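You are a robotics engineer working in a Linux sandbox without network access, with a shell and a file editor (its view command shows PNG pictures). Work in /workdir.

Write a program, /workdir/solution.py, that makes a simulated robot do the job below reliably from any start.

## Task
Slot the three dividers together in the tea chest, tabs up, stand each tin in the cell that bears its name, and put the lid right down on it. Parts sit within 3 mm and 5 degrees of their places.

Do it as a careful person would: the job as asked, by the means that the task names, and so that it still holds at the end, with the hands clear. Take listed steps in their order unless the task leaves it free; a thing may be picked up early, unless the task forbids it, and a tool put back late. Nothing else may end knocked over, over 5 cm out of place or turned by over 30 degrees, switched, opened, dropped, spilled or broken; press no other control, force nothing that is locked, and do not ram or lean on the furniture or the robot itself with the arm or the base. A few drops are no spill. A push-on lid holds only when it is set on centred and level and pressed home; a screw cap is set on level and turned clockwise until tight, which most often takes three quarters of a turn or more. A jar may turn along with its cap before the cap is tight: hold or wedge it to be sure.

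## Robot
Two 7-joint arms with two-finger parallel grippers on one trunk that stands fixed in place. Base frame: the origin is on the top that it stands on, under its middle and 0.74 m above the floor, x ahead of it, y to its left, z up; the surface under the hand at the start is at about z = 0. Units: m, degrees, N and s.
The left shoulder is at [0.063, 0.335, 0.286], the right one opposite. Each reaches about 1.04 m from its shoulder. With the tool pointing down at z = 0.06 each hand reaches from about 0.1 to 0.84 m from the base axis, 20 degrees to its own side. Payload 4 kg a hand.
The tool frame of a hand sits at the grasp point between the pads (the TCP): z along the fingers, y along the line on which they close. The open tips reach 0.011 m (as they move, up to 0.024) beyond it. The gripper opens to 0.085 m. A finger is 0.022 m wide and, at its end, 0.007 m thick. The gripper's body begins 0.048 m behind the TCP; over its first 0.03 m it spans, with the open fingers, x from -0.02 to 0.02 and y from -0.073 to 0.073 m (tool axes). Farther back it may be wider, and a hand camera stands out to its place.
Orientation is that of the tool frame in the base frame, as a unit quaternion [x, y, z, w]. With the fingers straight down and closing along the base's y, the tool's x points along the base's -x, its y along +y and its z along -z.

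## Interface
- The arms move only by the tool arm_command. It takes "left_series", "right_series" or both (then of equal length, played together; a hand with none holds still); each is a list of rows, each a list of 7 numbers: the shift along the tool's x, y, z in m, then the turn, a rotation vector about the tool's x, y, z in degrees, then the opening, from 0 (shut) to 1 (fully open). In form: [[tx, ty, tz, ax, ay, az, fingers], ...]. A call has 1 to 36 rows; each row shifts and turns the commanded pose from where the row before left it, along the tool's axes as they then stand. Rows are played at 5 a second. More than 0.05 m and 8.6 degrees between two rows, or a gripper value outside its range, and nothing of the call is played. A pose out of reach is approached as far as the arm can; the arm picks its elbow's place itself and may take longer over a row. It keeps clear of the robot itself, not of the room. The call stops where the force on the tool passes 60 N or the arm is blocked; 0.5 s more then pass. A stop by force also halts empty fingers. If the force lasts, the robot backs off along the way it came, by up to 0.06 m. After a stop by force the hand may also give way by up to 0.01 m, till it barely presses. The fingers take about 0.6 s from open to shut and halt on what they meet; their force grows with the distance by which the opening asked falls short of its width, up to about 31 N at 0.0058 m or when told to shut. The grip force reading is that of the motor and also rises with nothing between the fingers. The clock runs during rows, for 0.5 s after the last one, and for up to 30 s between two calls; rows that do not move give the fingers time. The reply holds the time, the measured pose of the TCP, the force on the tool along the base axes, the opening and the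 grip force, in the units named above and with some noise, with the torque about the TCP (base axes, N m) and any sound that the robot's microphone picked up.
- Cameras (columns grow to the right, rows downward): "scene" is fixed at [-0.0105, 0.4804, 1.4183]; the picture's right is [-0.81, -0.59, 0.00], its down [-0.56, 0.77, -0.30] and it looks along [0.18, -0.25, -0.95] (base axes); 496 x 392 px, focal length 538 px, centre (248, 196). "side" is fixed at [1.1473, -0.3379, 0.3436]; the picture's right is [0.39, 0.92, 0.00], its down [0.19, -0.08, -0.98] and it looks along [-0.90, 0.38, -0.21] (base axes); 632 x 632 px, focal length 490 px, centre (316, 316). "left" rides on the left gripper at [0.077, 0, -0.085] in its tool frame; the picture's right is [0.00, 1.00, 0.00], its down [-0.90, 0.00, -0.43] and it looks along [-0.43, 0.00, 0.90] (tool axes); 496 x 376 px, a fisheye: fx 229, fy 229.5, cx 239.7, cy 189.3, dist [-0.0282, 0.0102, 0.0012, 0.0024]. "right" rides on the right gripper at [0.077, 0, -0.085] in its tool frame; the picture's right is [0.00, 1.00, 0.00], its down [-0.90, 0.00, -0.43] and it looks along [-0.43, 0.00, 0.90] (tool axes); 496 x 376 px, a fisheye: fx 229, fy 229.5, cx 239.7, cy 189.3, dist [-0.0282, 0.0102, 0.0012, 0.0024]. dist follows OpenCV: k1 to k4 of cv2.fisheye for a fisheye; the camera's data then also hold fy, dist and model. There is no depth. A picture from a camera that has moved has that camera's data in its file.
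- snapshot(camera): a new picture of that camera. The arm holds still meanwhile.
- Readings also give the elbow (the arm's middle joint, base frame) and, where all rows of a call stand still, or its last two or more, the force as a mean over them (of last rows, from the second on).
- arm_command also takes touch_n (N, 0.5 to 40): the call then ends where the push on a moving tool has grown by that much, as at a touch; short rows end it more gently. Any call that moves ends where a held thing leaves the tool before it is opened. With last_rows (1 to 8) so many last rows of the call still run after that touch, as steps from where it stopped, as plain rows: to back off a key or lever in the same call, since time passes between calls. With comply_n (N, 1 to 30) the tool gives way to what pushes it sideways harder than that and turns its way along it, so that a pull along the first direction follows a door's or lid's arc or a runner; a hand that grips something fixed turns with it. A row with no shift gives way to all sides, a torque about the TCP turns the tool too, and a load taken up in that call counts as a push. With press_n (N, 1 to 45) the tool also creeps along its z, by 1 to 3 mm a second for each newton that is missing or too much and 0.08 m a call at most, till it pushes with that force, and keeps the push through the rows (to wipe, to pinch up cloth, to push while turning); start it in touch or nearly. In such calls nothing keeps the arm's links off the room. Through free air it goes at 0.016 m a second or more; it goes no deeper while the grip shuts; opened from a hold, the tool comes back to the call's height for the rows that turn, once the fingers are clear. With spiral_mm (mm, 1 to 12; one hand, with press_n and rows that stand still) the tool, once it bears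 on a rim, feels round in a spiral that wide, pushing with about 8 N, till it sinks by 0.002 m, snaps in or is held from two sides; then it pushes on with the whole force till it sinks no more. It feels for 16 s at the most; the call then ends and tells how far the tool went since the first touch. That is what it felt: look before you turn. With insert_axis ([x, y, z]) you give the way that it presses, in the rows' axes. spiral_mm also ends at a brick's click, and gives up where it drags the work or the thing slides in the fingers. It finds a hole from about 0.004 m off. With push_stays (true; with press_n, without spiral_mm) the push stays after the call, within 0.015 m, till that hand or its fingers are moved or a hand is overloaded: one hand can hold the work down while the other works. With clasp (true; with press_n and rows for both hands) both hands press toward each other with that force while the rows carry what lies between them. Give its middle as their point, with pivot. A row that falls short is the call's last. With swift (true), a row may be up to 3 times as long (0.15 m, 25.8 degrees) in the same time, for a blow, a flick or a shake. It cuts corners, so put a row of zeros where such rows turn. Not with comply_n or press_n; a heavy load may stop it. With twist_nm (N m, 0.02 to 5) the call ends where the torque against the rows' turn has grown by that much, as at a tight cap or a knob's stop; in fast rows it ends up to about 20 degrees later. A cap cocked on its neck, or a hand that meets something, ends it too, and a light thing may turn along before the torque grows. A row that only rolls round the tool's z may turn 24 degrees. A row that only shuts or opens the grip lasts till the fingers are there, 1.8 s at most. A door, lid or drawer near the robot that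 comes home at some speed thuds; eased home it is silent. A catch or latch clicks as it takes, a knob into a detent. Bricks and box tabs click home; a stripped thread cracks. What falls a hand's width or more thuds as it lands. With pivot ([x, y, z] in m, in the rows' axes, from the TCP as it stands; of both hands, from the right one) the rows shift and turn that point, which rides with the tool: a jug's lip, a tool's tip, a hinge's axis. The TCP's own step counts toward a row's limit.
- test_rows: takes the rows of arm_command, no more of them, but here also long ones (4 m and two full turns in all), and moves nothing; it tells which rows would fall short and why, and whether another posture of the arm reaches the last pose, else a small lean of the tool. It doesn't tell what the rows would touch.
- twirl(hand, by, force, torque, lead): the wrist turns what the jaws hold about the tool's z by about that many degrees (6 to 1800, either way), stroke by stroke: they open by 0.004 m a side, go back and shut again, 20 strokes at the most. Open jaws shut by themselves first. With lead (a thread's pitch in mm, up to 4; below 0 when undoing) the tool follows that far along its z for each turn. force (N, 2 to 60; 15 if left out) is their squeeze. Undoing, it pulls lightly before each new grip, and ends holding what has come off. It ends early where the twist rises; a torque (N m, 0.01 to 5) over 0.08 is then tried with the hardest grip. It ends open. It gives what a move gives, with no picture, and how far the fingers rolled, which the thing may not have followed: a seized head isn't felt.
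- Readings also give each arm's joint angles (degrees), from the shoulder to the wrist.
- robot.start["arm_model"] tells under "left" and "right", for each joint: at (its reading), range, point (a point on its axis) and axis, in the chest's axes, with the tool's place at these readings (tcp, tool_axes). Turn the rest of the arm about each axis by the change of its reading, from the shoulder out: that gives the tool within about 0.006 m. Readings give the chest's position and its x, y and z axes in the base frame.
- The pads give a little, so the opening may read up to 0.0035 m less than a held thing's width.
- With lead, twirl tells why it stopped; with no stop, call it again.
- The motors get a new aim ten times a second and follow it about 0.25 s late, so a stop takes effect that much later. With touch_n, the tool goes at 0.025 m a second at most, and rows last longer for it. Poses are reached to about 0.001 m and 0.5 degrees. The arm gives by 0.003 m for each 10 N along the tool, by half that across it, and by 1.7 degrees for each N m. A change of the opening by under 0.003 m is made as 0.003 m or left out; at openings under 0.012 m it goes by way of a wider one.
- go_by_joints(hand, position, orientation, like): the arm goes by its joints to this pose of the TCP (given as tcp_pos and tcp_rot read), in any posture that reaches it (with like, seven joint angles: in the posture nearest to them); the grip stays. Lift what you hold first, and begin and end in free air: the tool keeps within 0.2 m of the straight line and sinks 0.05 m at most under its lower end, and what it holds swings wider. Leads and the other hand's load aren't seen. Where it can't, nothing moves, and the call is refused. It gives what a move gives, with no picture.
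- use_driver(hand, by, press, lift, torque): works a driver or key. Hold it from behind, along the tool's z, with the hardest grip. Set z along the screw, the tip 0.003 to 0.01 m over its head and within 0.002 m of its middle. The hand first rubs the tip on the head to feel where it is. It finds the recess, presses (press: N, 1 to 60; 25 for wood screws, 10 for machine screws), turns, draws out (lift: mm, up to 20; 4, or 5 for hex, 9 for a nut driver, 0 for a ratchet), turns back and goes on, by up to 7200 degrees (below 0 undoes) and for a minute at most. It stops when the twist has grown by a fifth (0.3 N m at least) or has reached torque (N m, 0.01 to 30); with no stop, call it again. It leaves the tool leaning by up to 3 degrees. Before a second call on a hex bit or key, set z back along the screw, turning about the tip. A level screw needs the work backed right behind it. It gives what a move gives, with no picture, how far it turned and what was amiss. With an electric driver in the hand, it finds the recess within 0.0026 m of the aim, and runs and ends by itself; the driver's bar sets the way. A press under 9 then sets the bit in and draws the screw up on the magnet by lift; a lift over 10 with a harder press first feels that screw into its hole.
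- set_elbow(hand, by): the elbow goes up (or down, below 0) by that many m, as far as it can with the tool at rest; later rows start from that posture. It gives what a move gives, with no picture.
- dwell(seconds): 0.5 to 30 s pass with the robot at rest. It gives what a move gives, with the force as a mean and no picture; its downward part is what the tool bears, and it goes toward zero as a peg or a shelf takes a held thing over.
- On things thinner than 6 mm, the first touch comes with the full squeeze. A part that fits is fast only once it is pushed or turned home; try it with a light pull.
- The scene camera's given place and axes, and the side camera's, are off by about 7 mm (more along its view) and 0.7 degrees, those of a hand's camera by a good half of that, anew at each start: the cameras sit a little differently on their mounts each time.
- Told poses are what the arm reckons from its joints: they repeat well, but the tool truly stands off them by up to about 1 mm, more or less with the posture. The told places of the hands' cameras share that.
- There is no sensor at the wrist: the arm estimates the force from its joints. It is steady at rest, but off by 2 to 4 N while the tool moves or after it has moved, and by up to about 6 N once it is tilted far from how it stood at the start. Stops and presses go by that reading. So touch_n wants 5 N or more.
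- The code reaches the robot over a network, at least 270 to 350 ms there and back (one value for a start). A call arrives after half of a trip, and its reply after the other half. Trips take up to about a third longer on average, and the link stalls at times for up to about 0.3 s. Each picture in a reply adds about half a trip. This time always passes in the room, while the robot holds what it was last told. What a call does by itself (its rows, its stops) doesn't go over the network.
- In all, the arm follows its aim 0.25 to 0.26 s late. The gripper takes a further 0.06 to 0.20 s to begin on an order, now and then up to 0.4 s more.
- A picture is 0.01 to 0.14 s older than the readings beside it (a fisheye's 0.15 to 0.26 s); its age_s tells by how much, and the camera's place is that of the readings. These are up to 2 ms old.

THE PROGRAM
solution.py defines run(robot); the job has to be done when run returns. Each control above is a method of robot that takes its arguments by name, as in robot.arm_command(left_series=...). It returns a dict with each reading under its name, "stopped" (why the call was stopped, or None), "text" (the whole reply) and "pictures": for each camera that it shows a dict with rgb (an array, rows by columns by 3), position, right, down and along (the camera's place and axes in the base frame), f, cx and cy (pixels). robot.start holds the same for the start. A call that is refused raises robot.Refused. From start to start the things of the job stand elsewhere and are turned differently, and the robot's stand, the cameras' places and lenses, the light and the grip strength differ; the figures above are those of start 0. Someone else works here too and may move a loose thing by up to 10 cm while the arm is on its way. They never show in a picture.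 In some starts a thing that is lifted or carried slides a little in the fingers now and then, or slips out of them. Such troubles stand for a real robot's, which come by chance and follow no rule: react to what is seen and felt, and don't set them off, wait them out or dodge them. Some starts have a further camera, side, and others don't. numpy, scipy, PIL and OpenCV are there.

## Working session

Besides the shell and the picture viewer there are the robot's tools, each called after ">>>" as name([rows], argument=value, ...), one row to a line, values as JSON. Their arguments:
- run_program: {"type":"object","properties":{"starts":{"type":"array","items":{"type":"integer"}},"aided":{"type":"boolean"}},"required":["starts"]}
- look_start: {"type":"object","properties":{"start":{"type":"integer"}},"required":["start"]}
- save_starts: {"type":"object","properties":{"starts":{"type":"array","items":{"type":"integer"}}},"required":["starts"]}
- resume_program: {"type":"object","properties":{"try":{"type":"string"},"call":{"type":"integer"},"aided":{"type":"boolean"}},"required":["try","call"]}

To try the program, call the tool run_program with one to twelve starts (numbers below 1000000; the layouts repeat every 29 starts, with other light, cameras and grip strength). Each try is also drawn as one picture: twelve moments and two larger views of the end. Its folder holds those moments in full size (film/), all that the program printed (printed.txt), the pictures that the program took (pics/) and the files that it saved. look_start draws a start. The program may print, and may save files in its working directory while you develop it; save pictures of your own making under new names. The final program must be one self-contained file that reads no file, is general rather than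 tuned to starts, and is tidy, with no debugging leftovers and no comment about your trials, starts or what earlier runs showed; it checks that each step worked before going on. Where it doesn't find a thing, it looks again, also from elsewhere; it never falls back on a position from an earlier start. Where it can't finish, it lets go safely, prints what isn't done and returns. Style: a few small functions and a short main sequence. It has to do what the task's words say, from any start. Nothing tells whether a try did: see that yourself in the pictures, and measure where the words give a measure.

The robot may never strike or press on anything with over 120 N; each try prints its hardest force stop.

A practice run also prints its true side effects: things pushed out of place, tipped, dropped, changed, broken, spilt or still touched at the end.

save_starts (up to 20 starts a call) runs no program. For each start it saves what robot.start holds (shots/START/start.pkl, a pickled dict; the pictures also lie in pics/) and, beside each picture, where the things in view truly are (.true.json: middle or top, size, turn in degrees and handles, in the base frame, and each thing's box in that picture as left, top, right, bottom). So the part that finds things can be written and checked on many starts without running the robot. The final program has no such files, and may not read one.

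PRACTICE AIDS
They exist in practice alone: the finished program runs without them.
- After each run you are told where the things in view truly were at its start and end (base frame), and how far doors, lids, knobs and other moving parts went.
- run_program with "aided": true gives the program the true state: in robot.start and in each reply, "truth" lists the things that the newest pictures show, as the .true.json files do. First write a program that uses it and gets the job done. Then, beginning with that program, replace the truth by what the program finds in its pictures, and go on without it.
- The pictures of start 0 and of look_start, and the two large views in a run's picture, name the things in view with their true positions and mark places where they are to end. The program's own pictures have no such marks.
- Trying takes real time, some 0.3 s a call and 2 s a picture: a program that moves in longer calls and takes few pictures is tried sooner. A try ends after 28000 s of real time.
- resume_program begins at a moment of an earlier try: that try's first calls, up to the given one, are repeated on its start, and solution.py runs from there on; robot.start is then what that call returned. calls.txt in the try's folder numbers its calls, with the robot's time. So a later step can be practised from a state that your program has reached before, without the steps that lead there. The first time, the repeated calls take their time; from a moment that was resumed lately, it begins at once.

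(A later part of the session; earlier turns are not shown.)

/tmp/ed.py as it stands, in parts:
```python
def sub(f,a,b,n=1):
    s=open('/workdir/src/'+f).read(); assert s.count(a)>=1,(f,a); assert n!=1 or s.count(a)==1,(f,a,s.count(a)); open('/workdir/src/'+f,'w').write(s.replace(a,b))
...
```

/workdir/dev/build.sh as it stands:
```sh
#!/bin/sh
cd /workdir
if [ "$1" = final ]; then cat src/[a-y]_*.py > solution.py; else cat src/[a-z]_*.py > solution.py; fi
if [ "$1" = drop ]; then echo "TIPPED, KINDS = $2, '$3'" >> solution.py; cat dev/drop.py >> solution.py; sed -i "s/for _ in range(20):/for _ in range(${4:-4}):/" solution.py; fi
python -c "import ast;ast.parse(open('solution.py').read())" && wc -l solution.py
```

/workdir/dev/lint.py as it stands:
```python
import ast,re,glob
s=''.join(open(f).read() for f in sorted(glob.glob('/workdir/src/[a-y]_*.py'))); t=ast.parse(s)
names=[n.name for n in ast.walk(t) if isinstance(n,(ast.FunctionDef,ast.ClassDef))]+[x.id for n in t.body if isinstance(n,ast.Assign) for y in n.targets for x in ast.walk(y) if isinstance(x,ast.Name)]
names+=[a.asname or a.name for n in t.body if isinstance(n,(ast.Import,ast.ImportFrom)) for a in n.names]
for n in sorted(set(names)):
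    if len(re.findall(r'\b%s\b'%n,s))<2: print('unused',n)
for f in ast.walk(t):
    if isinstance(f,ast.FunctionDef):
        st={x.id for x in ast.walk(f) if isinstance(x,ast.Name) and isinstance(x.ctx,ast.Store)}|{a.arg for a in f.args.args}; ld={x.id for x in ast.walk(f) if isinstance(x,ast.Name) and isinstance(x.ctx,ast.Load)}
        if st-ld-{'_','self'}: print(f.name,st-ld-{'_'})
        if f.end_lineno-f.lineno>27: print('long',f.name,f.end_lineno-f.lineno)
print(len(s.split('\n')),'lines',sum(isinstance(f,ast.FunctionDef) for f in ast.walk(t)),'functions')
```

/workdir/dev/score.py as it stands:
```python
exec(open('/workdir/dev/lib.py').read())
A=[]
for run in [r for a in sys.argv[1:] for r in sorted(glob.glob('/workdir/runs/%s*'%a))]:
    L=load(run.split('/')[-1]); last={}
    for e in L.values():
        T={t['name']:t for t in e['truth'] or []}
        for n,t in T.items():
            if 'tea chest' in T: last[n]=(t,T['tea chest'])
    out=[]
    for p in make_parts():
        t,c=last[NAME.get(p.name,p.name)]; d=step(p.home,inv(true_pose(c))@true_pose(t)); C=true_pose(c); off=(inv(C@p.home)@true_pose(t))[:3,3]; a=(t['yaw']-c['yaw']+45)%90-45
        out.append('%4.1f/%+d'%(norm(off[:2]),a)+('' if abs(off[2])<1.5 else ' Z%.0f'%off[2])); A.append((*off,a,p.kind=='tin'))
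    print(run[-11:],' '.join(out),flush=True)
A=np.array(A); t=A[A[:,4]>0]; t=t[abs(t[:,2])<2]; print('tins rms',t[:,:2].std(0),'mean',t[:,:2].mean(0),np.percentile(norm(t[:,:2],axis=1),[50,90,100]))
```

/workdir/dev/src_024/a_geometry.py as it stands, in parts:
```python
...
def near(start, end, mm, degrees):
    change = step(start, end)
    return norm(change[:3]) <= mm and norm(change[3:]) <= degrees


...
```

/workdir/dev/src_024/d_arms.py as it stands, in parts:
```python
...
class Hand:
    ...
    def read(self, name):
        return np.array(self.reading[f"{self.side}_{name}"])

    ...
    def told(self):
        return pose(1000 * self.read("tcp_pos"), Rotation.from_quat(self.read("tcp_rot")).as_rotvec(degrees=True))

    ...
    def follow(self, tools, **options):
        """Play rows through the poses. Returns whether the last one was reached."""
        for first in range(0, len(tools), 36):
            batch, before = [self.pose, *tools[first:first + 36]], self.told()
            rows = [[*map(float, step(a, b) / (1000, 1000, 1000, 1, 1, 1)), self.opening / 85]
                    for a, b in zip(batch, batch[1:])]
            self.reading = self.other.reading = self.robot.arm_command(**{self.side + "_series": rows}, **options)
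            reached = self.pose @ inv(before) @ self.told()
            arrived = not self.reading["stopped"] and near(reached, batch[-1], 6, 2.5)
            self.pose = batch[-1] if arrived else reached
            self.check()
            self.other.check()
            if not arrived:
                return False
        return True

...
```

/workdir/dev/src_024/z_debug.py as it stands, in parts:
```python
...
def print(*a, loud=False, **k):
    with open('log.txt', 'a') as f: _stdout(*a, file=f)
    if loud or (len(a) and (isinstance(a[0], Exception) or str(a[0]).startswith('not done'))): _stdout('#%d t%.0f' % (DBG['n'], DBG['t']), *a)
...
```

```bash
cd /workdir; sed -n '40,49p;85,91p;96,99p' /tmp/o.txt; grep -n -A10 -m1 'choose_grip' runs/026_start115/log.txt | cut -c1-200; grep -n -A8 'choose_grip earl' runs/026_start114/log.txt | cut -c1-200;  grep -n -A8 'choose_grip assam' runs/026_start114/log.txt | cut -c1-200
```

```text
131 420.2 164_right [446, -114, 172] | 423.2 424.8 428.1 429.5 431.1 434.8 436.2 438.6 
140 438.9 174_right [447, -112, 175] | 445.1 446.9 453.3 
144 453.7 178_right [599, -407, 211] | 455.9 459.1 460.8 
148 461.1 182_right [600, -406, 156] | 463.6 469.3 
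151 469.6 186_right [380, -61, 247] | 474.6 
153 475.0 188_left [408, 127, 244] | 482.3 485.6 487.2 489.6 
158 489.9 194_right [380, -63, 221] | 494.7 498.7 500.5 510.9 519.0 520.6 523.0 
166 523.3 203_left [340, 623, 351] | 527.7 
168 528.1 205_left [286, 129, 355] | 531.5 
170 531.8 207_left [575, 106, 355] | 535.6 538.0 
24 72.8 033_left [362, 106, 215] | 80.5 86.4 
27 86.8 038_right [278, 113, 216] | 90.6 
29 91.0 040_right [346, 121, 245] | 94.8 
31 95.2 043_right [452, 26, 215] | 98.0 
33 98.4 045_right [372, 25, 215] | 133.6 141.5 149.4 151.3 153.8 
39 154.2 054_left [338, 622, 356] | 158.7 
41 159.1 057_left [288, 127, 356] | 162.6 
53 217.5 072_right [380, 274, 201] | 223.0 226.3 228.0 
57 228.4 076_right [379, 276, 145] | 230.9 235.4 
60 235.8 080_right [433, 118, 218] | 243.8 247.6 249.1 251.6 
65 252.0 086_right [435, 117, 204] | 259.6 261.4 269.1 
48:    choose_grip twin tab divider right 5 [649.43  68.    59.71 -65.42  -0.02   0.01  -0.  ] (0.0s)
49-#35 t139 R arm 35 [303.6 273.2 114.8] F [1.0, -0.4, -0.2] w20.6 q [ 64  57 -11  50   9  74 -70]  
50-#36 snap right
51-    measure_any_way stand 0.84 [273.47 270.26   0.2   -0.01   0.05   2.56] true [275. 272.] z0 yaw -87.0 tilt 0 (3.7s)
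52-    fit twin tab divider 1.00 [273.64 270.34   6.2   -0.01   0.05   2.47] true [275. 272.] z6 yaw 3.0 tilt 0 (0.0s)
53-#37 t145 R arm 4 [303.  273.3  95.6] F [-0.3, 0.0, 0.5] w20.6 q [ 64  58 -10  52  10  70 -70]  
54-#38 t149 R arm 12 [302.9 272.8  60.5] F [0.8, 0.0, -0.4] w20.6 q [ 64  60 -10  54  10  66 -70] {'touch_n': 8} 
55-#39 t150 R arm 2 [303.  272.9  60.7] F [0.8, 0.2, -0.3] w4.9 q [ 64  60 -10  54  10  66 -70]  
56-#40 snap right
57-    fit twin tab divider 0.79 [273.8  270.52   6.2   -0.01   0.05   2.63] true [275. 272.] z6 yaw 3.0 tilt 0 (0.0s)
58-#41 t153 R arm 7 [302.4 272.5 105. ] F [0.1, -0.2, -0.6] w4.9 q [ 64  57 -10  52   9  71 -70]  
365:    choose_grip earl grey tin left 16 [634.81 -52.21  71.77 -90.05   0.01  -0.    -0.  ] (11.3s)
366-#226 t733 L arm 29 [ 449.3 -171.   127.4] F [-0.1, 2.1, -2.3] w32.5 q [ 38  59 -39  54  33  77  73]  
367-#227 snap left
368-    measure_any_way earl grey tin 0.66 [ 448.38 -168.96   -1.99    0.31    0.12    7.56] true [ 449. -170.] z0 yaw 8.0 tilt 0 (0.4s)
369-#228 t735 L arm 4 [ 448.  -167.9  106. ] F [-1.4, -0.8, -1.3] w32.5 q [ 37  60 -38  57  34  74  73]  
370-#229 t739 L arm 12 [ 447.8 -168.1   70.6] F [-0.9, -0.2, -0.7] w32.5 q [ 37  62 -37  59  35  70  72] {'touch_n': 8} 
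371-#230 t740 L arm 2 [ 447.9 -168.1   71. ] F [-0.9, -0.6, -0.2] w16.0 q [ 37  62 -37  59  35  70  72]  
372-#231 snap left
373-    fit earl grey tin 0.65 [ 448.71 -168.57   -1.99    0.31    0.12    7.2 ] true [ 449. -169.] z0 yaw 8.0 tilt 0 (0.0s)
332:    choose_grip assam tin left 16 [656.68 -72.24  71.34  10.09  -0.05  -0.01   0.  ] (3.4s)
333-#207 t665 L arm 36 [ 258.9 -293.7  126.3] F [-0.4, 0.4, -1.5] w32.5 q [ 64  59 -23  48  20  77 -19]  
334-#208 snap left
335-    measure_any_way assam tin 0.88 [ 259.95 -293.51   -1.54    0.14    0.25   87.49] true [ 261. -294.] z0 yaw 88.0 tilt 0 (0.4s)
336-#209 t668 L arm 4 [ 261.3 -292.6  106. ] F [0.8, 0.6, -1.7] w32.5 q [ 64  60 -22  49  20  74 -19]  
337-#210 t671 L arm 12 [ 260.9 -292.2   70.7] F [-0.9, 1.0, -0.1] w32.5 q [ 64  62 -22  52  20  70 -20] {'touch_n': 8} 
338-#211 t673 L arm 2 [ 260.9 -292.3   70.9] F [-0.4, 1.3, 0.0] w16.0 q [ 64  62 -22  52  20  70 -20]  
339-#212 snap left
340-    fit assam tin 0.58 [ 260.17 -292.03   -1.54    0.13    0.26   89.77] true [ 261. -294.] z0 yaw 88.0 tilt 0 (0.0s)
```

```bash
cd /workdir; cat > solution.py <<'E'
def run(robot):
    print(robot.start["text"])
    raise SystemExit
E
```

```text
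(no output)
```

>>> resume_program(try="024_start115", call=35)

```text
start 115: the program ran to its end; ended at 142 s after 0 calls; force stops 0; side effects: none; picture: runs/027_start115/film.png
truly, at the start (base frame, m): tea chest middle [0.332, 0.059, 0.027], turned -89.0 degrees; mint tin middle [0.353, -0.33, 0.031], turned -58.0 degrees; assam tin middle [0.25, -0.25, 0.031], turned 32.0 degrees; earl grey tin middle [0.536, 0.011, 0.031], turned -65.0 degrees; lemon tin middle [0.17, -0.016, 0.031], turned 20.0 degrees; rooibos tin middle [0.488, -0.288, 0.031], turned -145.0 degrees; breakfast tin middle [0.25, -0.408, 0.031], turned -169.0 degrees; twin tab divider middle [0.275, 0.272, 0.035], turned 3.0 degrees; long divider middle [0.277, 0.227, 0.035], turned 3.0 degrees; middle tab divider middle [0.273, 0.317, 0.035], turned 3.0 degrees; tea chest lid middle [0.233, 0.499, 0.028], turned -70.0 degrees; divider stand middle [0.275, 0.272, 0.011], turned -87.0 degrees; mug middle [0.59, 0.6, 0.048], turned 40.0 degrees
truly, at the end (base frame, m): tea chest middle [0.332, 0.059, 0.027], turned -89.0 degrees; mint tin middle [0.353, -0.33, 0.031], turned -58.0 degrees; assam tin middle [0.25, -0.25, 0.031], turned 32.0 degrees; earl grey tin middle [0.536, 0.011, 0.031], turned -65.0 degrees; lemon tin middle [0.17, -0.016, 0.031], turned 20.0 degrees; rooibos tin middle [0.488, -0.288, 0.031], turned -145.0 degrees; breakfast tin middle [0.25, -0.408, 0.031], turned -169.0 degrees; twin tab divider middle [0.275, 0.272, 0.035], turned 3.0 degrees; long divider middle [0.277, 0.227, 0.035], turned 3.0 degrees; middle tab divider middle [0.273, 0.317, 0.035], turned 3.0 degrees; tea chest lid middle [0.233, 0.499, 0.028], turned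 -70.0 degrees; divider stand middle [0.275, 0.272, 0.011], turned -87.0 degrees; mug middle [0.59, 0.6, 0.048], turned 40.0 degrees
t: 141.5
left_tcp_pos: [0.3987, 0.5004, 0.2724]
left_tcp_rot: [0.976, 0.218, 0.002, -0.001]
left_contact_force: [-0.1, -0.6, 1.1]
left_ft_torque: [-0.11, -0.42, -0.22]
left_width: 0.0851
left_gripper_force: 0.0
left_joint angles: [-23.2, 11.6, 4.5, 100.1, -0.8, 68.0, 2.7]
left_elbow: [0.136, 0.368, 0.6982]
right_tcp_pos: [0.3059, 0.2733, 0.1156]
right_tcp_rot: [1.0, 0.02, 0.004, 0.001]
right_contact_force: [0.3, 0.2, -0.7]
right_ft_torque: [0.09, 0.07, 0.13]
right_width: 0.0206
right_gripper_force: 0.1
right_joint angles: [64.3, 57.1, -9.7, 50.4, 8.9, 73.1, -69.9]
right_elbow: [0.2181, -0.0149, 0.5151]
right joints allow a turn about the tool's z of: [120.0, -260.0]
chest position: [-0.0, -0.0, 0.2857]
chest axes: [[1.0, 0.0, 0.0], [0.0, 1.0, 0.0], [0.0, 0.0, 1.0]]
```

>>> resume_program(try="024_start114", call=162)

```text
start 114: the program ran to its end; ended at 511 s after 0 calls; force stops 0; side effects: none; picture: runs/028_start114/film.png
truly, at the start (base frame, m): tea chest middle [0.384, -0.03, 0.027], turned 4.0 degrees; mint tin middle [0.524, -0.408, 0.031], turned 4.0 degrees; assam tin middle [0.261, -0.294, 0.031], turned 88.0 degrees; earl grey tin middle [0.449, -0.17, 0.031], turned 8.0 degrees; lemon tin middle [0.3, -0.197, 0.031], turned 99.0 degrees; rooibos tin middle [0.418, -0.277, 0.031], turned 131.0 degrees; breakfast tin middle [0.173, -0.35, 0.031], turned 57.0 degrees; twin tab divider middle [0.445, 0.151, 0.035], turned 9.0 degrees; long divider middle [0.452, 0.107, 0.035], turned 9.0 degrees; middle tab divider middle [0.439, 0.196, 0.035], turned 9.0 degrees; tea chest lid middle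 [0.386, 0.407, 0.028], turned -177.0 degrees; divider stand middle [0.445, 0.151, 0.011], turned -81.0 degrees; mug middle [0.59, -0.6, 0.048], turned 40.0 degrees
truly, at the end (base frame, m): tea chest middle [0.383, -0.029, 0.027], turned 4.0 degrees; mint tin middle [0.305, -0.067, 0.041], turned 4.0 degrees; assam tin middle [0.261, -0.294, 0.031], turned 88.0 degrees; earl grey tin middle [0.449, -0.17, 0.031], turned 8.0 degrees; lemon tin middle [0.3, -0.005, 0.041], turned 4.0 degrees; rooibos tin middle [0.359, -0.001, 0.041], turned 5.0 degrees; breakfast tin middle [0.44, 0.007, 0.041], turned 4.0 degrees; twin tab divider middle [0.326, -0.034, 0.039], turned -86.0 degrees; long divider middle [0.383, -0.029, 0.039], turned 5.0 degrees; middle tab divider middle [0.399, -0.027, 0.039], turned -86.0 degrees; tea chest lid middle [0.386, 0.407, 0.028], turned -177.0 degrees; mug middle [0.59, -0.6, 0.048], turned 40.0 degrees
t: 510.9
left_tcp_pos: [0.2608, -0.2944, 0.1262]
left_tcp_rot: [0.856, -0.517, 0.001, -0.002]
left_contact_force: [-1.7, -0.8, -2.5]
left_ft_torque: [0.21, -0.33, -0.08]
left_width: 0.0325
left_gripper_force: 0.1
left_joint angles: [61.3, 60.8, -33.4, 46.8, 29.5, 78.9, -23.2]
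left_elbow: [0.2412, 0.0129, 0.4939]
right_tcp_pos: [0.4022, -0.4982, 0.2705]
right_tcp_rot: [0.976, -0.217, -0.003, 0.0]
right_contact_force: [-1.2, -0.1, -0.6]
right_ft_torque: [0.3, 0.06, 0.0]
right_width: 0.0848
right_gripper_force: 0.0
right_joint angles: [-12.2, 12.4, 17.5, 99.8, -3.9, 68.6, 5.7]
right_elbow: [0.1489, -0.3551, 0.696]
left joints allow a turn about the tool's z of: [210.0, -170.0]
chest position: [0.0001, 0.0, 0.2859]
chest axes: [[1.0, 0.0, 0.0], [0.0, 1.0, 0.0], [0.0, 0.0, 1.0]]
```

```bash
cd /workdir; sh dev/build.sh final
```

```text
1598 solution.py
```

```bash
cd /workdir; python - <<'E'
exec(open('dev/ed.py').read())
sub('d_arms.py','''            arrived = not self.reading["stopped"] and near(reached, batch[-1], 6, 2.5)
''','''            arrived = not self.reading["stopped"] and any(near(at, batch[-1], 6, 2.5) for at in (reached, self.told()))
''')
E
python dev/lint.py; sh dev/build.sh; cat /tmp/find2.txt | awk 'NF>2' | tail -n +11; wc -l /tmp/find2.txt
```

```text
unused run
long outline 28
long fit 33
long likely_places 29
long likely_poses 31
long install 28
1599 lines 159 functions
1681 solution.py
021_start93 lemon? 10 89 35s
021_start98 lemon? 26 2 39s
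021_start99 lemon 5 1 34s
022_start104 lemon 7 1 36s
023_start109 lemon 5 2 35s
65 /tmp/find2.txt
```

>>> run_program(starts=[124,125,126,127,128,129,130,131,132,133,134,135], aided=true)

```text
start 124: the program ran to its end; ended at 801 s after 249 calls; force stops 0; side effects: none; picture: runs/029_start124/film.png
truly, at the start (base frame, m): tea chest middle [0.316, -0.029, 0.027], turned 145.0 degrees; mint tin middle [0.177, 0.328, 0.031], turned -57.0 degrees; assam tin middle [0.476, 0.312, 0.031], turned 90.0 degrees; earl grey tin middle [0.124, 0.15, 0.031], turned 158.0 degrees; lemon tin middle [0.338, 0.183, 0.031], turned 53.0 degrees; rooibos tin middle [0.296, 0.306, 0.031], turned -122.0 degrees; breakfast tin middle [0.282, 0.492, 0.031], turned 3.0 degrees; twin tab divider middle [0.367, -0.277, 0.035], turned 179.0 degrees; long divider middle [0.368, -0.232, 0.035], turned 179.0 degrees; middle tab divider middle [0.367, -0.322, 0.035], turned 179.0 degrees; tea chest lid middle [0.277, -0.505, 0.028], turned -149.0 degrees; divider stand middle [0.367, -0.277, 0.011], turned 89.0 degrees
truly, at the end (base frame, m): tea chest middle [0.318, -0.029, 0.027], turned 145.0 degrees; mint tin middle [0.401, -0.05, 0.041], turned -36.0 degrees; assam tin middle [0.353, -0.016, 0.041], turned 145.0 degrees; earl grey tin middle [0.288, 0.029, 0.041], turned 144.0 degrees; lemon tin middle [0.367, -0.099, 0.041], turned 144.0 degrees; rooibos tin middle [0.319, -0.067, 0.041], turned -35.0 degrees; breakfast tin middle [0.253, -0.019, 0.041], turned 145.0 degrees; twin tab divider middle [0.365, -0.062, 0.039], turned -125.0 degrees; long divider middle [0.318, -0.029, 0.039], turned 145.0 degrees; middle tab divider middle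 [0.305, -0.02, 0.039], turned -125.0 degrees; tea chest lid middle [0.318, -0.029, 0.074], turned -35.0 degrees; divider stand middle [0.367, -0.277, 0.011], turned 90.0 degrees; mug middle [0.01, 0.5, 0.048], turned -140.0 degrees
#101 t352 the lemon tin stands otherwise than it seemed

start 125: the program ran to its end; ended at 711 s after 219 calls; force stops 0; side effects: none; picture: runs/029_start125/film.png
truly, at the start (base frame, m): tea chest middle [0.27, -0.057, 0.027], turned -151.0 degrees; mint tin middle [0.416, -0.432, 0.031], turned -97.0 degrees; assam tin middle [0.296, -0.363, 0.031], turned -81.0 degrees; earl grey tin middle [0.498, -0.238, 0.031], turned -174.0 degrees; lemon tin middle [0.329, -0.218, 0.031], turned 117.0 degrees; rooibos tin middle [0.431, -0.357, 0.031], turned -79.0 degrees; breakfast tin middle [0.198, -0.371, 0.031], turned -70.0 degrees; twin tab divider middle [0.385, 0.159, 0.035], turned -23.0 degrees; long divider middle [0.367, 0.117, 0.035], turned -23.0 degrees; middle tab divider middle [0.402, 0.2, 0.035], turned -23.0 degrees; tea chest lid middle [0.249, 0.356, 0.028], turned 12.0 degrees; divider stand middle [0.385, 0.159, 0.011], turned -113.0 degrees; mug middle [0.59, -0.6, 0.048], turned 40.0 degrees
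truly, at the end (base frame, m): tea chest middle [0.27, -0.056, 0.027], turned -151.0 degrees; mint tin middle [0.325, 0.01, 0.041], turned 28.0 degrees; assam tin middle [0.275, -0.02, 0.041], turned 28.0 degrees; earl grey tin middle [0.205, -0.057, 0.041], turned 29.0 degrees; lemon tin middle [0.354, -0.044, 0.041], turned -152.0 degrees; rooibos tin middle [0.304, -0.073, 0.041], turned 28.0 degrees; breakfast tin middle [0.234, -0.11, 0.041], turned -151.0 degrees; twin tab divider middle [0.32, -0.028, 0.039], turned -61.0 degrees; long divider middle [0.27, -0.056, 0.039], turned -151.0 degrees; middle tab divider middle [0.256, -0.063, 0.039], turned -61.0 degrees; tea chest lid middle [0.27, -0.055, 0.074], turned 29.0 degrees; mug middle [0.59, 0.5, 0.048], turned 40.0 degrees; mug middle [0.59, -0.6, 0.048], turned 40.0 degrees; divider stand middle [0.385, 0.159, 0.011], turned -113.0 degrees

start 126: the program ran to its end; ended at 795 s after 248 calls; force stops 0; side effects: none; picture: runs/029_start126/film.png
truly, at the start (base frame, m): tea chest middle [0.207, -0.029, 0.027], turned -179.0 degrees; mint tin middle [0.161, 0.392, 0.031], turned 67.0 degrees; assam tin middle [0.499, 0.094, 0.031], turned -72.0 degrees; earl grey tin middle [0.265, 0.148, 0.031], turned 172.0 degrees; lemon tin middle [0.373, 0.055, 0.031], turned 48.0 degrees; rooibos tin middle [0.177, 0.254, 0.031], turned -156.0 degrees; breakfast tin middle [0.329, 0.347, 0.031], turned 77.0 degrees; twin tab divider middle [0.282, -0.307, 0.035], turned 170.0 degrees; long divider middle [0.29, -0.263, 0.035], turned 170.0 degrees; middle tab divider middle [0.275, -0.352, 0.035], turned 170.0 degrees; tea chest lid middle [0.244, -0.522, 0.028], turned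 -33.0 degrees; divider stand middle [0.282, -0.307, 0.011], turned 80.0 degrees
truly, at the end (base frame, m): tea chest middle [0.207, -0.029, 0.027], turned -179.0 degrees; mint tin middle [0.288, 0.004, 0.041], turned -2.0 degrees; assam tin middle [0.229, 0.002, 0.041], turned 1.0 degrees; earl grey tin middle [0.148, 0.001, 0.041], turned -180.0 degrees; lemon tin middle [0.288, -0.058, 0.041], turned 1.0 degrees; rooibos tin middle [0.229, -0.059, 0.041], turned 0.0 degrees; breakfast tin middle [0.149, -0.058, 0.041], turned -180.0 degrees; twin tab divider middle [0.265, -0.028, 0.039], turned -89.0 degrees; long divider middle [0.207, -0.029, 0.039], turned -179.0 degrees; middle tab divider middle [0.192, -0.029, 0.039], turned -90.0 degrees; tea chest lid middle [0.207, -0.028, 0.074], turned 0.0 degrees; divider stand middle [0.282, -0.308, 0.011], turned 80.0 degrees; mug middle [0.01, 0.5, 0.048], turned -140.0 degrees
#92 t323 the lemon tin was missed by the fingers

start 127: the program ran to its end; ended at 688 s after 209 calls; force stops 0; side effects: none; picture: runs/029_start127/film.png
truly, at the start (base frame, m): tea chest middle [0.349, 0.006, 0.027], turned 77.0 degrees; mint tin middle [0.335, 0.295, 0.031], turned 171.0 degrees; assam tin middle [0.288, 0.189, 0.031], turned -178.0 degrees; earl grey tin middle [0.186, 0.105, 0.031], turned 4.0 degrees; lemon tin middle [0.371, 0.19, 0.031], turned 98.0 degrees; rooibos tin middle [0.045, 0.193, 0.031], turned -161.0 degrees; breakfast tin middle [0.515, 0.276, 0.031], turned -139.0 degrees; twin tab divider middle [0.248, -0.229, 0.035], turned 163.0 degrees; long divider middle [0.261, -0.186, 0.035], turned 163.0 degrees; middle tab divider middle [0.235, -0.272, 0.035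], turned 163.0 degrees; tea chest lid middle [0.27, -0.455, 0.028], turned -50.0 degrees; divider stand middle [0.248, -0.229, 0.011], turned 73.0 degrees
truly, at the end (base frame, m): tea chest middle [0.349, 0.006, 0.027], turned 77.0 degrees; mint tin middle [0.361, -0.077, 0.041], turned -100.0 degrees; assam tin middle [0.375, -0.02, 0.041], turned -104.0 degrees; earl grey tin middle [0.393, 0.057, 0.041], turned 77.0 degrees; lemon tin middle [0.302, -0.065, 0.041], turned 74.0 degrees; rooibos tin middle [0.314, -0.008, 0.041], turned -102.0 degrees; breakfast tin middle [0.333, 0.07, 0.041], turned -103.0 degrees; twin tab divider middle [0.336, -0.05, 0.039], turned 167.0 degrees; long divider middle [0.349, 0.006, 0.039], turned 77.0 degrees; middle tab divider middle [0.352, 0.022, 0.039], turned 167.0 degrees; tea chest lid middle [0.349, 0.007, 0.074], turned -103.0 degrees; mug middle [0.06, -0.55, 0.048], turned -140.0 degrees; mug middle [0.06, 0.55, 0.048], turned -140.0 degrees; divider stand middle [0.248, -0.228, 0.011], turned 73.0 degrees

start 128: the program ran to its end; ended at 746 s after 236 calls; force stops 0; side effects: none; picture: runs/029_start128/film.png
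truly, at the start (base frame, m): tea chest middle [0.291, 0.033, 0.027], turned 107.0 degrees; mint tin middle [0.203, 0.401, 0.031], turned 118.0 degrees; assam tin middle [0.495, 0.265, 0.031], turned 134.0 degrees; earl grey tin middle [0.078, 0.104, 0.031], turned 148.0 degrees; lemon tin middle [0.268, 0.236, 0.031], turned -51.0 degrees; rooibos tin middle [0.125, 0.227, 0.031], turned 112.0 degrees; breakfast tin middle [0.363, 0.506, 0.031], turned 163.0 degrees; twin tab divider middle [0.202, -0.191, 0.035], turned -170.0 degrees; long divider middle [0.194, -0.147, 0.035], turned -170.0 degrees; middle tab divider middle [0.21, -0.236, 0.035], turned -170.0 degrees; tea chest lid middle [0.317, -0.397, 0.028], turned 167.0 degrees; divider stand middle [0.202, -0.191, 0.011], turned 100.0 degrees
truly, at the end (base frame, m): tea chest middle [0.372, 0.078, 0.027], turned 117.0 degrees; mint tin middle [0.435, 0.021, 0.041], turned 117.0 degrees; assam tin middle [0.407, 0.073, 0.041], turned 117.0 degrees; earl grey tin middle [0.372, 0.146, 0.041], turned 117.0 degrees; lemon tin middle [0.38, -0.006, 0.041], turned -64.0 degrees; rooibos tin middle [0.354, 0.047, 0.041], turned 116.0 degrees; breakfast tin middle [0.317, 0.116, 0.041], turned 117.0 degrees; twin tab divider middle [0.398, 0.027, 0.039], turned -153.0 degrees; long divider middle [0.372, 0.079, 0.039], turned 117.0 degrees; middle tab divider middle [0.364, 0.092, 0.039], turned -153.0 degrees; tea chest lid middle [0.372, 0.079, 0.074], turned -63.0 degrees; mug middle [0.06, -0.55, 0.048], turned -140.0 degrees; mug middle [0.06, 0.55, 0.048], turned -140.0 degrees
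#24 t78 the left camera's views of the chest disagree

start 129: the program ran to its end; ended at 759 s after 231 calls; force stops 0; side effects: none; picture: runs/029_start129/film.png
truly, at the start (base frame, m): tea chest middle [0.373, -0.006, 0.027], turned 7.0 degrees; mint tin middle [0.219, 0.281, 0.031], turned -31.0 degrees; assam tin middle [0.476, 0.278, 0.031], turned 175.0 degrees; earl grey tin middle [0.349, 0.149, 0.031], turned 97.0 degrees; lemon tin middle [0.498, 0.179, 0.031], turned 80.0 degrees; rooibos tin middle [0.175, 0.164, 0.031], turned 79.0 degrees; breakfast tin middle [0.461, 0.434, 0.031], turned -66.0 degrees; twin tab divider middle [0.4, -0.235, 0.035], turned -177.0 degrees; long divider middle [0.397, -0.19, 0.035], turned -177.0 degrees; middle tab divider middle [0.402, -0.28, 0.035], turned -177.0 degrees; tea chest lid middle [0.366, -0.506, 0.028], turned -127.0 degrees; divider stand middle [0.4, -0.235, 0.011], turned 93.0 degrees
truly, at the end (base frame, m): tea chest middle [0.373, -0.006, 0.027], turned 7.0 degrees; mint tin middle [0.298, -0.045, 0.041], turned -172.0 degrees; assam tin middle [0.356, -0.039, 0.041], turned -174.0 degrees; earl grey tin middle [0.434, -0.028, 0.041], turned -173.0 degrees; lemon tin middle [0.29, 0.016, 0.041], turned 6.0 degrees; rooibos tin middle [0.35, 0.022, 0.041], turned 6.0 degrees; breakfast tin middle [0.428, 0.032, 0.041], turned -173.0 degrees; twin tab divider middle [0.316, -0.012, 0.039], turned 97.0 degrees; long divider middle [0.373, -0.006, 0.039], turned 7.0 degrees; middle tab divider middle [0.389, -0.004, 0.039], turned 96.0 degrees; tea chest lid middle [0.374, -0.006, 0.074], turned -173.0 degrees; divider stand middle [0.4, -0.235, 0.011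], turned 93.0 degrees; mug middle [0.06, 0.5, 0.048], turned -140.0 degrees; mug middle [0.06, -0.6, 0.048], turned -140.0 degrees
#193 t642 the earl grey tin stands otherwise than it seemed

start 130: the program ran to its end; ended at 870 s after 263 calls; force stops 0; side effects: none; picture: runs/029_start130/film.png
truly, at the start (base frame, m): tea chest middle [0.341, -0.004, 0.027], turned 168.0 degrees; mint tin middle [0.136, 0.39, 0.031], turned 81.0 degrees; assam tin middle [0.456, 0.194, 0.031], turned 43.0 degrees; earl grey tin middle [0.16, 0.108, 0.031], turned -175.0 degrees; lemon tin middle [0.291, 0.174, 0.031], turned 100.0 degrees; rooibos tin middle [0.181, 0.292, 0.031], turned -1.0 degrees; breakfast tin middle [0.418, 0.431, 0.031], turned -32.0 degrees; twin tab divider middle [0.433, -0.214, 0.035], turned -173.0 degrees; long divider middle [0.427, -0.169, 0.035], turned -173.0 degrees; middle tab divider middle [0.439, -0.258, 0.035], turned -173.0 degrees; tea chest lid middle [0.414, -0.397, 0.028], turned 165.0 degrees; divider stand middle [0.433, -0.214, 0.011], turned 97.0 degrees
truly, at the end (base frame, m): tea chest middle [0.341, -0.004, 0.027], turned 168.0 degrees; mint tin middle [0.426, 0.009, 0.041], turned -12.0 degrees; assam tin middle [0.367, 0.022, 0.041], turned 168.0 degrees; earl grey tin middle [0.291, 0.039, 0.041], turned 168.0 degrees; lemon tin middle [0.413, -0.051, 0.041], turned 167.0 degrees; rooibos tin middle [0.355, -0.036, 0.041], turned 168.0 degrees; breakfast tin middle [0.277, -0.021, 0.041], turned -12.0 degrees; twin tab divider middle [0.397, -0.016, 0.039], turned -102.0 degrees; long divider middle [0.341, -0.004, 0.039], turned 168.0 degrees; middle tab divider middle [0.326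, 0.0, 0.039], turned -103.0 degrees; tea chest lid middle [0.342, -0.003, 0.074], turned 168.0 degrees; divider stand middle [0.433, -0.214, 0.011], turned 97.0 degrees; mug middle [0.06, -0.55, 0.048], turned -140.0 degrees; mug middle [0.06, 0.55, 0.048], turned -140.0 degrees
#93 t322 the lemon tin slipped out of the fingers
#212 t691 the earl grey tin slipped out of the fingers

start 131: the program ran to its end; ended at 741 s after 235 calls; force stops 0; side effects: none; picture: runs/029_start131/film.png
truly, at the start (base frame, m): tea chest middle [0.283, 0.018, 0.027], turned -18.0 degrees; mint tin middle [0.308, 0.409, 0.031], turned 102.0 degrees; assam tin middle [0.39, 0.314, 0.031], turned -172.0 degrees; earl grey tin middle [0.213, 0.227, 0.031], turned 4.0 degrees; lemon tin middle [0.515, 0.095, 0.031], turned -112.0 degrees; rooibos tin middle [0.198, 0.338, 0.031], turned 158.0 degrees; breakfast tin middle [0.452, 0.467, 0.031], turned 6.0 degrees; twin tab divider middle [0.259, -0.205, 0.035], turned -179.0 degrees; long divider middle [0.258, -0.16, 0.035], turned -179.0 degrees; middle tab divider middle [0.26, -0.25, 0.035], turned -179.0 degrees; tea chest lid middle [0.255, -0.417, 0.028], turned 82.0 degrees; divider stand middle [0.259, -0.205, 0.011], turned 91.0 degrees
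truly, at the end (base frame, m): tea chest middle [0.283, 0.018, 0.027], turned -18.0 degrees; mint tin middle [0.197, 0.012, 0.041], turned 162.0 degrees; assam tin middle [0.254, -0.005, 0.041], turned 162.0 degrees; earl grey tin middle [0.332, -0.029, 0.041], turned -18.0 degrees; lemon tin middle [0.216, 0.072, 0.041], turned 163.0 degrees; rooibos tin middle [0.271, 0.054, 0.041], turned -17.0 degrees; breakfast tin middle [0.349, 0.031, 0.041], turned -17.0 degrees; twin tab divider middle [0.228, 0.035, 0.039], turned 73.0 degrees; long divider middle [0.283, 0.018, 0.039], turned -18.0 degrees; middle tab divider middle [0.298, 0.013, 0.039], turned 72.0 degrees; tea chest lid middle [0.284, 0.018, 0.074], turned 163.0 degrees; mug middle [0.06, -0.55, 0.048], turned -140.0 degrees; mug middle [0.06, 0.55, 0.048], turned -140.0 degrees; divider stand middle [0.259, -0.205, 0.011], turned 91.0 degrees

start 132: the program ran to its end; ended at 677 s after 209 calls; force stops 0; side effects: none; picture: runs/029_start132/film.png
truly, at the start (base frame, m): tea chest middle [0.299, 0.15, 0.027], turned -2.0 degrees; mint tin middle [0.533, -0.213, 0.031], turned -89.0 degrees; assam tin middle [0.143, -0.202, 0.031], turned -112.0 degrees; earl grey tin middle [0.499, 0.04, 0.031], turned -25.0 degrees; lemon tin middle [0.295, -0.039, 0.031], turned 11.0 degrees; rooibos tin middle [0.399, -0.135, 0.031], turned -108.0 degrees; breakfast tin middle [0.366, -0.325, 0.031], turned -140.0 degrees; twin tab divider middle [0.381, 0.383, 0.035], turned 6.0 degrees; long divider middle [0.386, 0.338, 0.035], turned 6.0 degrees; middle tab divider middle [0.376, 0.427, 0.035], turned 6.0 degrees; tea chest lid middle [0.322, 0.55, 0.028], turned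 -2.0 degrees; divider stand middle [0.381, 0.383, 0.011], turned -84.0 degrees
truly, at the end (base frame, m): tea chest middle [0.299, 0.149, 0.027], turned -2.0 degrees; mint tin middle [0.217, 0.121, 0.041], turned 179.0 degrees; assam tin middle [0.277, 0.118, 0.041], turned 178.0 degrees; earl grey tin middle [0.357, 0.116, 0.041], turned 178.0 degrees; lemon tin middle [0.219, 0.182, 0.041], turned -4.0 degrees; rooibos tin middle [0.279, 0.181, 0.041], turned 177.0 degrees; breakfast tin middle [0.358, 0.177, 0.041], turned -2.0 degrees; twin tab divider middle [0.241, 0.151, 0.039], turned -92.0 degrees; long divider middle [0.298, 0.149, 0.039], turned -2.0 degrees; middle tab divider middle [0.314, 0.148, 0.039], turned 88.0 degrees; tea chest lid middle [0.299, 0.149, 0.074], turned -2.0 degrees; divider stand middle [0.381, 0.383, 0.011], turned -84.0 degrees; mug middle [0.59, -0.4, 0.048], turned 40.0 degrees; mug middle [0.59, 0.7, 0.048], turned 40.0 degrees

start 133: the program ran to its end; ended at 732 s after 229 calls; force stops 0; side effects: none; picture: runs/029_start133/film.png
truly, at the start (base frame, m): tea chest middle [0.227, -0.036, 0.027], turned -168.0 degrees; mint tin middle [0.277, 0.373, 0.031], turned 99.0 degrees; assam tin middle [0.329, 0.264, 0.031], turned -174.0 degrees; earl grey tin middle [0.174, 0.17, 0.031], turned -82.0 degrees; lemon tin middle [0.276, 0.095, 0.031], turned 79.0 degrees; rooibos tin middle [0.22, 0.266, 0.031], turned 145.0 degrees; breakfast tin middle [0.52, 0.409, 0.031], turned -14.0 degrees; twin tab divider middle [0.248, -0.253, 0.035], turned 152.0 degrees; long divider middle [0.269, -0.213, 0.035], turned 152.0 degrees; middle tab divider middle [0.227, -0.293, 0.035], turned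 152.0 degrees; tea chest lid middle [0.294, -0.456, 0.028], turned -18.0 degrees; divider stand middle [0.248, -0.253, 0.011], turned 62.0 degrees
truly, at the end (base frame, m): tea chest middle [0.227, -0.036, 0.027], turned -168.0 degrees; mint tin middle [0.3, 0.01, 0.041], turned 11.0 degrees; assam tin middle [0.243, -0.002, 0.041], turned 11.0 degrees; earl grey tin middle [0.163, -0.018, 0.041], turned 12.0 degrees; lemon tin middle [0.312, -0.05, 0.041], turned -168.0 degrees; rooibos tin middle [0.254, -0.062, 0.041], turned -169.0 degrees; breakfast tin middle [0.177, -0.079, 0.041], turned 12.0 degrees; twin tab divider middle [0.284, -0.024, 0.039], turned 102.0 degrees; long divider middle [0.227, -0.036, 0.039], turned -169.0 degrees; middle tab divider middle [0.212, -0.039, 0.039], turned -78.0 degrees; tea chest lid middle [0.227, -0.036, 0.074], turned 11.0 degrees; divider stand middle [0.248, -0.253, 0.011], turned 62.0 degrees; mug middle [0.01, -0.55, 0.048], turned -140.0 degrees; mug middle [0.01, 0.55, 0.048], turned -140.0 degrees

start 134: the program ran to its end; ended at 1378 s after 402 calls; force stops 0; side effects: none; picture: runs/029_start134/film.png
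truly, at the start (base frame, m): tea chest middle [0.279, 0.001, 0.027], turned -176.0 degrees; mint tin middle [0.466, -0.46, 0.031], turned -152.0 degrees; assam tin middle [0.325, -0.348, 0.031], turned -76.0 degrees; earl grey tin middle [0.417, -0.249, 0.031], turned 72.0 degrees; lemon tin middle [0.253, -0.215, 0.031], turned -62.0 degrees; rooibos tin middle [0.47, -0.364, 0.031], turned 112.0 degrees; breakfast tin middle [0.246, -0.423, 0.031], turned -80.0 degrees; twin tab divider middle [0.35, 0.195, 0.035], turned 13.0 degrees; long divider middle [0.36, 0.151, 0.035], turned 13.0 degrees; middle tab divider middle [0.34, 0.239, 0.035], turned 13.0 degrees; tea chest lid middle [0.346, 0.369, 0.028], turned -5.0 degrees; mug middle [0.59, -0.6, 0.048], turned 40.0 degrees; divider stand middle [0.35, 0.195, 0.011], turned -77.0 degrees
truly, at the end (base frame, m): tea chest middle [0.281, 0.002, 0.027], turned -176.0 degrees; mint tin middle [0.359, 0.038, 0.041], turned -176.0 degrees; assam tin middle [0.3, 0.033, 0.041], turned 3.0 degrees; earl grey tin middle [0.22, 0.028, 0.041], turned -176.0 degrees; lemon tin middle [0.364, -0.023, 0.041], turned 5.0 degrees; rooibos tin middle [0.304, -0.028, 0.041], turned -176.0 degrees; breakfast tin middle [0.224, -0.032, 0.041], turned 3.0 degrees; twin tab divider middle [0.339, 0.006, 0.039], turned -87.0 degrees; long divider middle [0.281, 0.002, 0.039], turned -176.0 degrees; middle tab divider middle [0.266, 0.001, 0.039], turned -87.0 degrees; tea chest lid middle [0.282, 0.002, 0.074], turned -176.0 degrees; mug middle [0.59, 0.5, 0.048], turned 40.0 degrees; mug middle [0.59, -0.6, 0.048], turned 40.0 degrees; divider stand middle [0.35, 0.195, 0.011], turned -77.0 degrees
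#159 t524 the breakfast tin is not where it was
#176 t590 the breakfast tin slipped out of the fingers
#196 t662 there is no room for the hands
#234 t817 the breakfast tin slipped out of the fingers
#294 t1030 the mint tin slipped out of the fingers

start 135: the program ran to its end; ended at 727 s after 224 calls; force stops 0; side effects: none; picture: runs/029_start135/film.png
truly, at the start (base frame, m): tea chest middle [0.395, 0.005, 0.027], turned -170.0 degrees; mint tin middle [0.353, 0.397, 0.031], turned 90.0 degrees; assam tin middle [0.336, 0.27, 0.031], turned 74.0 degrees; earl grey tin middle [0.193, 0.251, 0.031], turned 76.0 degrees; lemon tin middle [0.396, 0.155, 0.031], turned -123.0 degrees; rooibos tin middle [0.22, 0.359, 0.031], turned 143.0 degrees; breakfast tin middle [0.439, 0.443, 0.031], turned -29.0 degrees; twin tab divider middle [0.23, -0.209, 0.035], turned -166.0 degrees; long divider middle [0.22, -0.165, 0.035], turned -166.0 degrees; middle tab divider middle [0.241, -0.253, 0.035], turned -166.0 degrees; tea chest lid middle [0.398, -0.449, 0.028], turned 146.0 degrees; divider stand middle [0.23, -0.209, 0.011], turned 104.0 degrees
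truly, at the end (base frame, m): tea chest middle [0.396, 0.005, 0.027], turned -170.0 degrees; mint tin middle [0.469, 0.047, 0.041], turned 10.0 degrees; assam tin middle [0.412, 0.039, 0.041], turned -172.0 degrees; earl grey tin middle [0.332, 0.024, 0.041], turned -170.0 degrees; lemon tin middle [0.48, -0.011, 0.041], turned 11.0 degrees; rooibos tin middle [0.421, -0.023, 0.041], turned -170.0 degrees; breakfast tin middle [0.344, -0.036, 0.041], turned 10.0 degrees; twin tab divider middle [0.452, 0.014, 0.039], turned -80.0 degrees; long divider middle [0.396, 0.004, 0.039], turned -170.0 degrees; middle tab divider middle [0.381, 0.002, 0.039], turned 100.0 degrees; tea chest lid middle [0.396, 0.004, 0.074], turned -170.0 degrees; mug middle [0.06, 0.55, 0.048], turned -140.0 degrees; mug middle [0.06, -0.55, 0.048], turned -140.0 degrees; divider stand middle [0.23, -0.209, 0.011], turned 103.0 degrees
```

```bash
cd /workdir; python dev/score.py 029; cat /tmp/find2.txt | awk 'NF>2' | tail -n +16; grep -n -E 'choose_|locate|TROUBLE|done|measure_any' runs/029_start134/log.txt | sed -n '28,80p' | cut -c1-230; grep -E 'read_name' runs/029_start127/log.txt runs/029_start126/log.txt | cut -c1-160
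```

```text
29_start124  0.1/+0  0.0/+0  0.3/+0  1.3/-1  1.6/+0  1.4/+0  0.1/-1  0.3/+0  1.2/-1  0.0/+0
29_start125  0.3/+0  0.0/+0  0.7/+0  0.8/-1  1.0/-1  1.5/+0  0.6/-1  1.7/-1  1.7/+0  1.0/+0
29_start126  0.5/+0  0.0/+0  0.6/-1  0.5/+0  0.5/-1  2.6/-1  1.9/-3  1.5/+0  0.7/-1  1.0/-1
29_start127  0.1/+0  0.0/+0  1.0/+0  0.7/-3  0.7/+1  0.6/+0  1.8/+3  1.7/-1  1.1/+0  1.0/+0
29_start128  0.3/+0  1.0/+0  1.0/+0  1.6/-1  1.6/-1  1.3/+0  0.7/+0  1.7/+0  1.6/+0  1.0/+0
29_start129  1.0/+0  0.0/+0  0.6/-1  1.5/-1  1.6/-1  0.6/+0  1.2/+1  0.2/-1  1.7/+0  1.0/+0
29_start130  0.2/+0  0.0/+0  0.8/-1  0.5/-1  2.2/+0  0.6/+0  0.5/+0  1.0/+0  1.6/+0  1.4/+0
29_start131  0.8/+1  0.0/+0  0.3/+0  0.4/+1  1.5/+1  2.3/+1  1.8/+0  0.6/+0  2.3/+0  1.0/+1
29_start132  0.5/+0  1.0/+0  0.7/+0  1.1/-2  0.8/-1  1.1/+0  1.0/+1  1.3/+0  0.5/+0  0.0/+0
29_start133  0.8/+0  0.0/-1  0.3/+0  0.9/+0  0.5/-1  1.6/+0  1.2/-1  1.8/-1  0.4/+0  0.0/-1
29_start134  0.6/-1  0.0/+0  0.5/-1  1.1/+1  1.0/+0  0.6/-1  0.3/+0  0.9/-1  0.3/+0  1.0/+0
29_start135  1.2/+0  1.0/+0  0.4/+0  0.2/+1  1.9/+0  1.1/+0  2.0/+0  0.7/-2  1.0/+0  1.0/+0
tins rms [0.9  0.89] mean [-0.1   0.05] [1.08 1.83 2.57]
024_start116 assam 9 87 149s
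024_start120 lemon? 6 -1 | rooib 12 -1 40s
024_start122 lemon? 9 89 78s
264:    choose_grip breakfast tin right 16 [249.19 -16.76  73.33  41.37   0.01 -10.    -0.  ] (1.1s)
267:    measure_any_way breakfast tin 0.25 [ 247.19 -399.85    0.02    0.04   -0.03  100.03] true [ 240. -360.] z0 yaw -79.0 tilt 0 (0.6s)
268:   TROUBLE in pick_up the breakfast tin is not where it was
280:    locate breakfast tin [1.07 0.87] spot [ 247.19 -399.85    0.02] centre [ 239.75 -362.18   31.  ] up [0. 0. 1.] x [ 0.19 -0.98 -0.  ] true [ 240. -360.] z0 yaw -79.0 tilt 0 (17.3s)
283:    choose_grip breakfast tin left 16 [668.66 -72.75  73.54 143.69   0.   -10.     0.  ] (1.0s)
291:   TROUBLE in pick_up the breakfast tin slipped out of the fingers
306:    locate breakfast tin [2.01 0.86] spot [ 238.56 -361.19   44.99] centre [ 159.52 -376.26   27.19] up [-0.63 -0.26 -0.73] x [ 0.37 -0.93  0.01] true [ 160. -375.] z-12 yaw -69.0 tilt 137 (15.0s)
308:   TROUBLE in choose_grip there is no room for the hands
309:    choose_grip breakfast tin right 50 [313.26   7.44  46.04 -76.58 -42.9    0.97  -0.38] (0.1s)
317:    pick_up done (16.1s)
319:   TROUBLE in choose_meeting there is no room for the hands
325:    put_down done (0.2s)
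357:    locate breakfast tin [0.65 0.87] spot [ 201.62 -200.06   66.2 ] centre [ 237.88 -194.47   24.93] up [-1.    0.02 -0.  ] x [-0.02 -1.    0.  ] true [ 238. -193.] z0 yaw 89.0 tilt 90 (12.5s)
360:   TROUBLE in choose_grip there is no room for the hands
361:    choose_grip breakfast tin left 76 [557.7  -70.2   33.1   68.78   0.     0.    -0.  ] (0.1s)
369:    pick_up done (13.3s)
371:   TROUBLE in hand_over the breakfast tin slipped out of the fingers
385:    locate breakfast tin [1.49 0.77] spot [410.25 -73.62 125.54] centre [ 430.   -165.6    24.93] up [-0.99 -0.16  0.  ] x [ 0.16 -0.99  0.  ] true [ 431. -164.] z0 yaw 99.0 tilt 90 (21.0s)
387:   TROUBLE in choose_grip there is no room for the hands
388:    choose_grip breakfast tin right 76 [499.08  21.1   46.34 -12.04  -0.   -15.    -0.  ] (0.5s)
396:    pick_up done (23.2s)
398:    choose_meeting [610.65   6.32 230.   -56.32   0.   -70.    -0.  ] [ 337.02  -35.62  265.43 -104.59   34.71   -0.11   -0.04] (12.0s)
413:    hand_over done (12.9s)
424:    set_in done (2.3s)
430:    leave done (1.5s)
442:    leave done (1.7s)
443:    centre done (1.8s)
447:    choose_grip mint tin right 16 [ 427.85  -17.98   71.54 -118.92   -0.01   -0.02    0.  ] (4.6s)
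450:    measure_any_way mint tin 0.98 [ 465.81 -461.36   -0.68   -0.06   -0.09   28.13] true [ 466. -460.] z0 yaw -152.0 tilt 0 (0.3s)
457:    pick_up done (5.2s)
459:   TROUBLE in set_in the mint tin slipped out of the fingers
470:    locate mint tin [2.05 0.91] spot [ 500.37 -304.91  100.49] centre [ 511.26 -278.7    17.  ] up [ 0.5   0.87 -0.  ] x [0. 0. 1.] true [ 511. -277.] z0 yaw 63.0 tilt 90 (18.8s)
473:   TROUBLE in choose_grip there is no room for the hands
474:    choose_grip mint tin right 50 [ 447.74    5.35   31.74 -125.21    0.      0.     -0.  ] (0.1s)
482:    pick_up done (20.0s)
484:    choose_meeting [ 355.31   13.73  230.   -123.73    0.    -45.     -0.  ] [526.59 -13.14 256.58 -96.98  -0.33  45.12  -0.14] (12.2s)
499:    hand_over done (13.0s)
510:    set_in done (1.9s)
516:    leave done (1.1s)
528:    leave done (1.3s)
529:    centre done (1.3s)
533:    choose_grip assam tin right 16 [265.52  -4.18  71.62 -42.49  -0.     0.    -0.  ] (2.8s)
536:    measure_any_way assam tin 0.77 [ 324.96 -349.16   -0.55    0.05    0.09  103.5 ] true [ 325. -348.] z0 yaw -76.0 tilt 0 (0.4s)
543:    pick_up done (3.4s)
555:    set_in done (2.1s)
561:    leave done (1.3s)
562:    centre done (0.0s)
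566:    choose_grip earl grey tin right 16 [365.47  12.5   71.61 -90.62  -0.    -0.02   0.  ] (4.9s)
569:    measure_any_way earl grey tin 0.71 [ 416.11 -250.76   -1.15    0.07    0.19   71.93] true [ 417. -249.] z0 yaw 72.0 tilt 0 (0.3s)
576:    pick_up done (5.4s)
588:    set_in done (2.6s)
594:    leave done (1.8s)
595:    centre done (0.0s)
runs/029_start127/log.txt:    read_name lemon tin True [ 0.4  -1.03] -2.5 true [ 0.25 -0.68] -3.0 (0.6s)
runs/029_start127/log.txt:    read_name rooibos tin True [-0.27  0.58] -0.0 true [-0.51  0.45] 1.0 (0.8s)
runs/029_start127/log.txt:    read_name breakfast tin True [ 0.29 -1.35] 0.3 true [-0.24 -0.51] 0.0 (1.0s)
runs/029_start127/log.txt:    read_name mint tin True [ 0.82 -0.11] 2.4 true [ 0.85 -0.09] 3.0 (0.4s)
runs/029_start127/log.txt:    read_name assam tin True [ 1.52 -0.73] -1.5 true [ 1.52 -0.68] -1.0 (0.9s)
runs/029_start127/log.txt:    read_name earl grey tin True [ 1.02 -1.3 ] 0.4 true [ 0.59 -0.9 ] 0.0 (1.0s)
runs/029_start126/log.txt:    read_name lemon tin True [-1.4   0.07] 1.0 true [-0.48 -0.09] 0.0 (0.4s)
runs/029_start126/log.txt:    read_name rooibos tin True [-1.76  0.31] 0.6 true [-1.47 -0.1 ] 0.0 (0.8s)
runs/029_start126/log.txt:    read_name rooibos tin True [-0.61 -0.19] -0.2 true [-0.47 -0.12] -1.0 (0.6s)
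runs/029_start126/log.txt:    read_name breakfast tin True [-0.19 -1.35] -0.6 true [-0.5  -2.52] -1.0 (0.8s)
runs/029_start126/log.txt:    read_name mint tin True [-1.24 -1.06] -2.3 true [-1.56 -1.08] -3.0 (0.5s)
runs/029_start126/log.txt:    read_name assam tin True [-1.02 -0.19] -0.4 true [-1.54 -0.11] 0.0 (0.7s)
runs/029_start126/log.txt:    read_name earl grey tin True [-1.85 -0.55] 0.3 true [-2.55 -1.49] 0.0 (1.0s)
runs/029_start126/log.txt:    read_name earl grey tin True [0.2  0.55] -0.5 true [-0.53 -0.53] -1.0 (0.9s)
```

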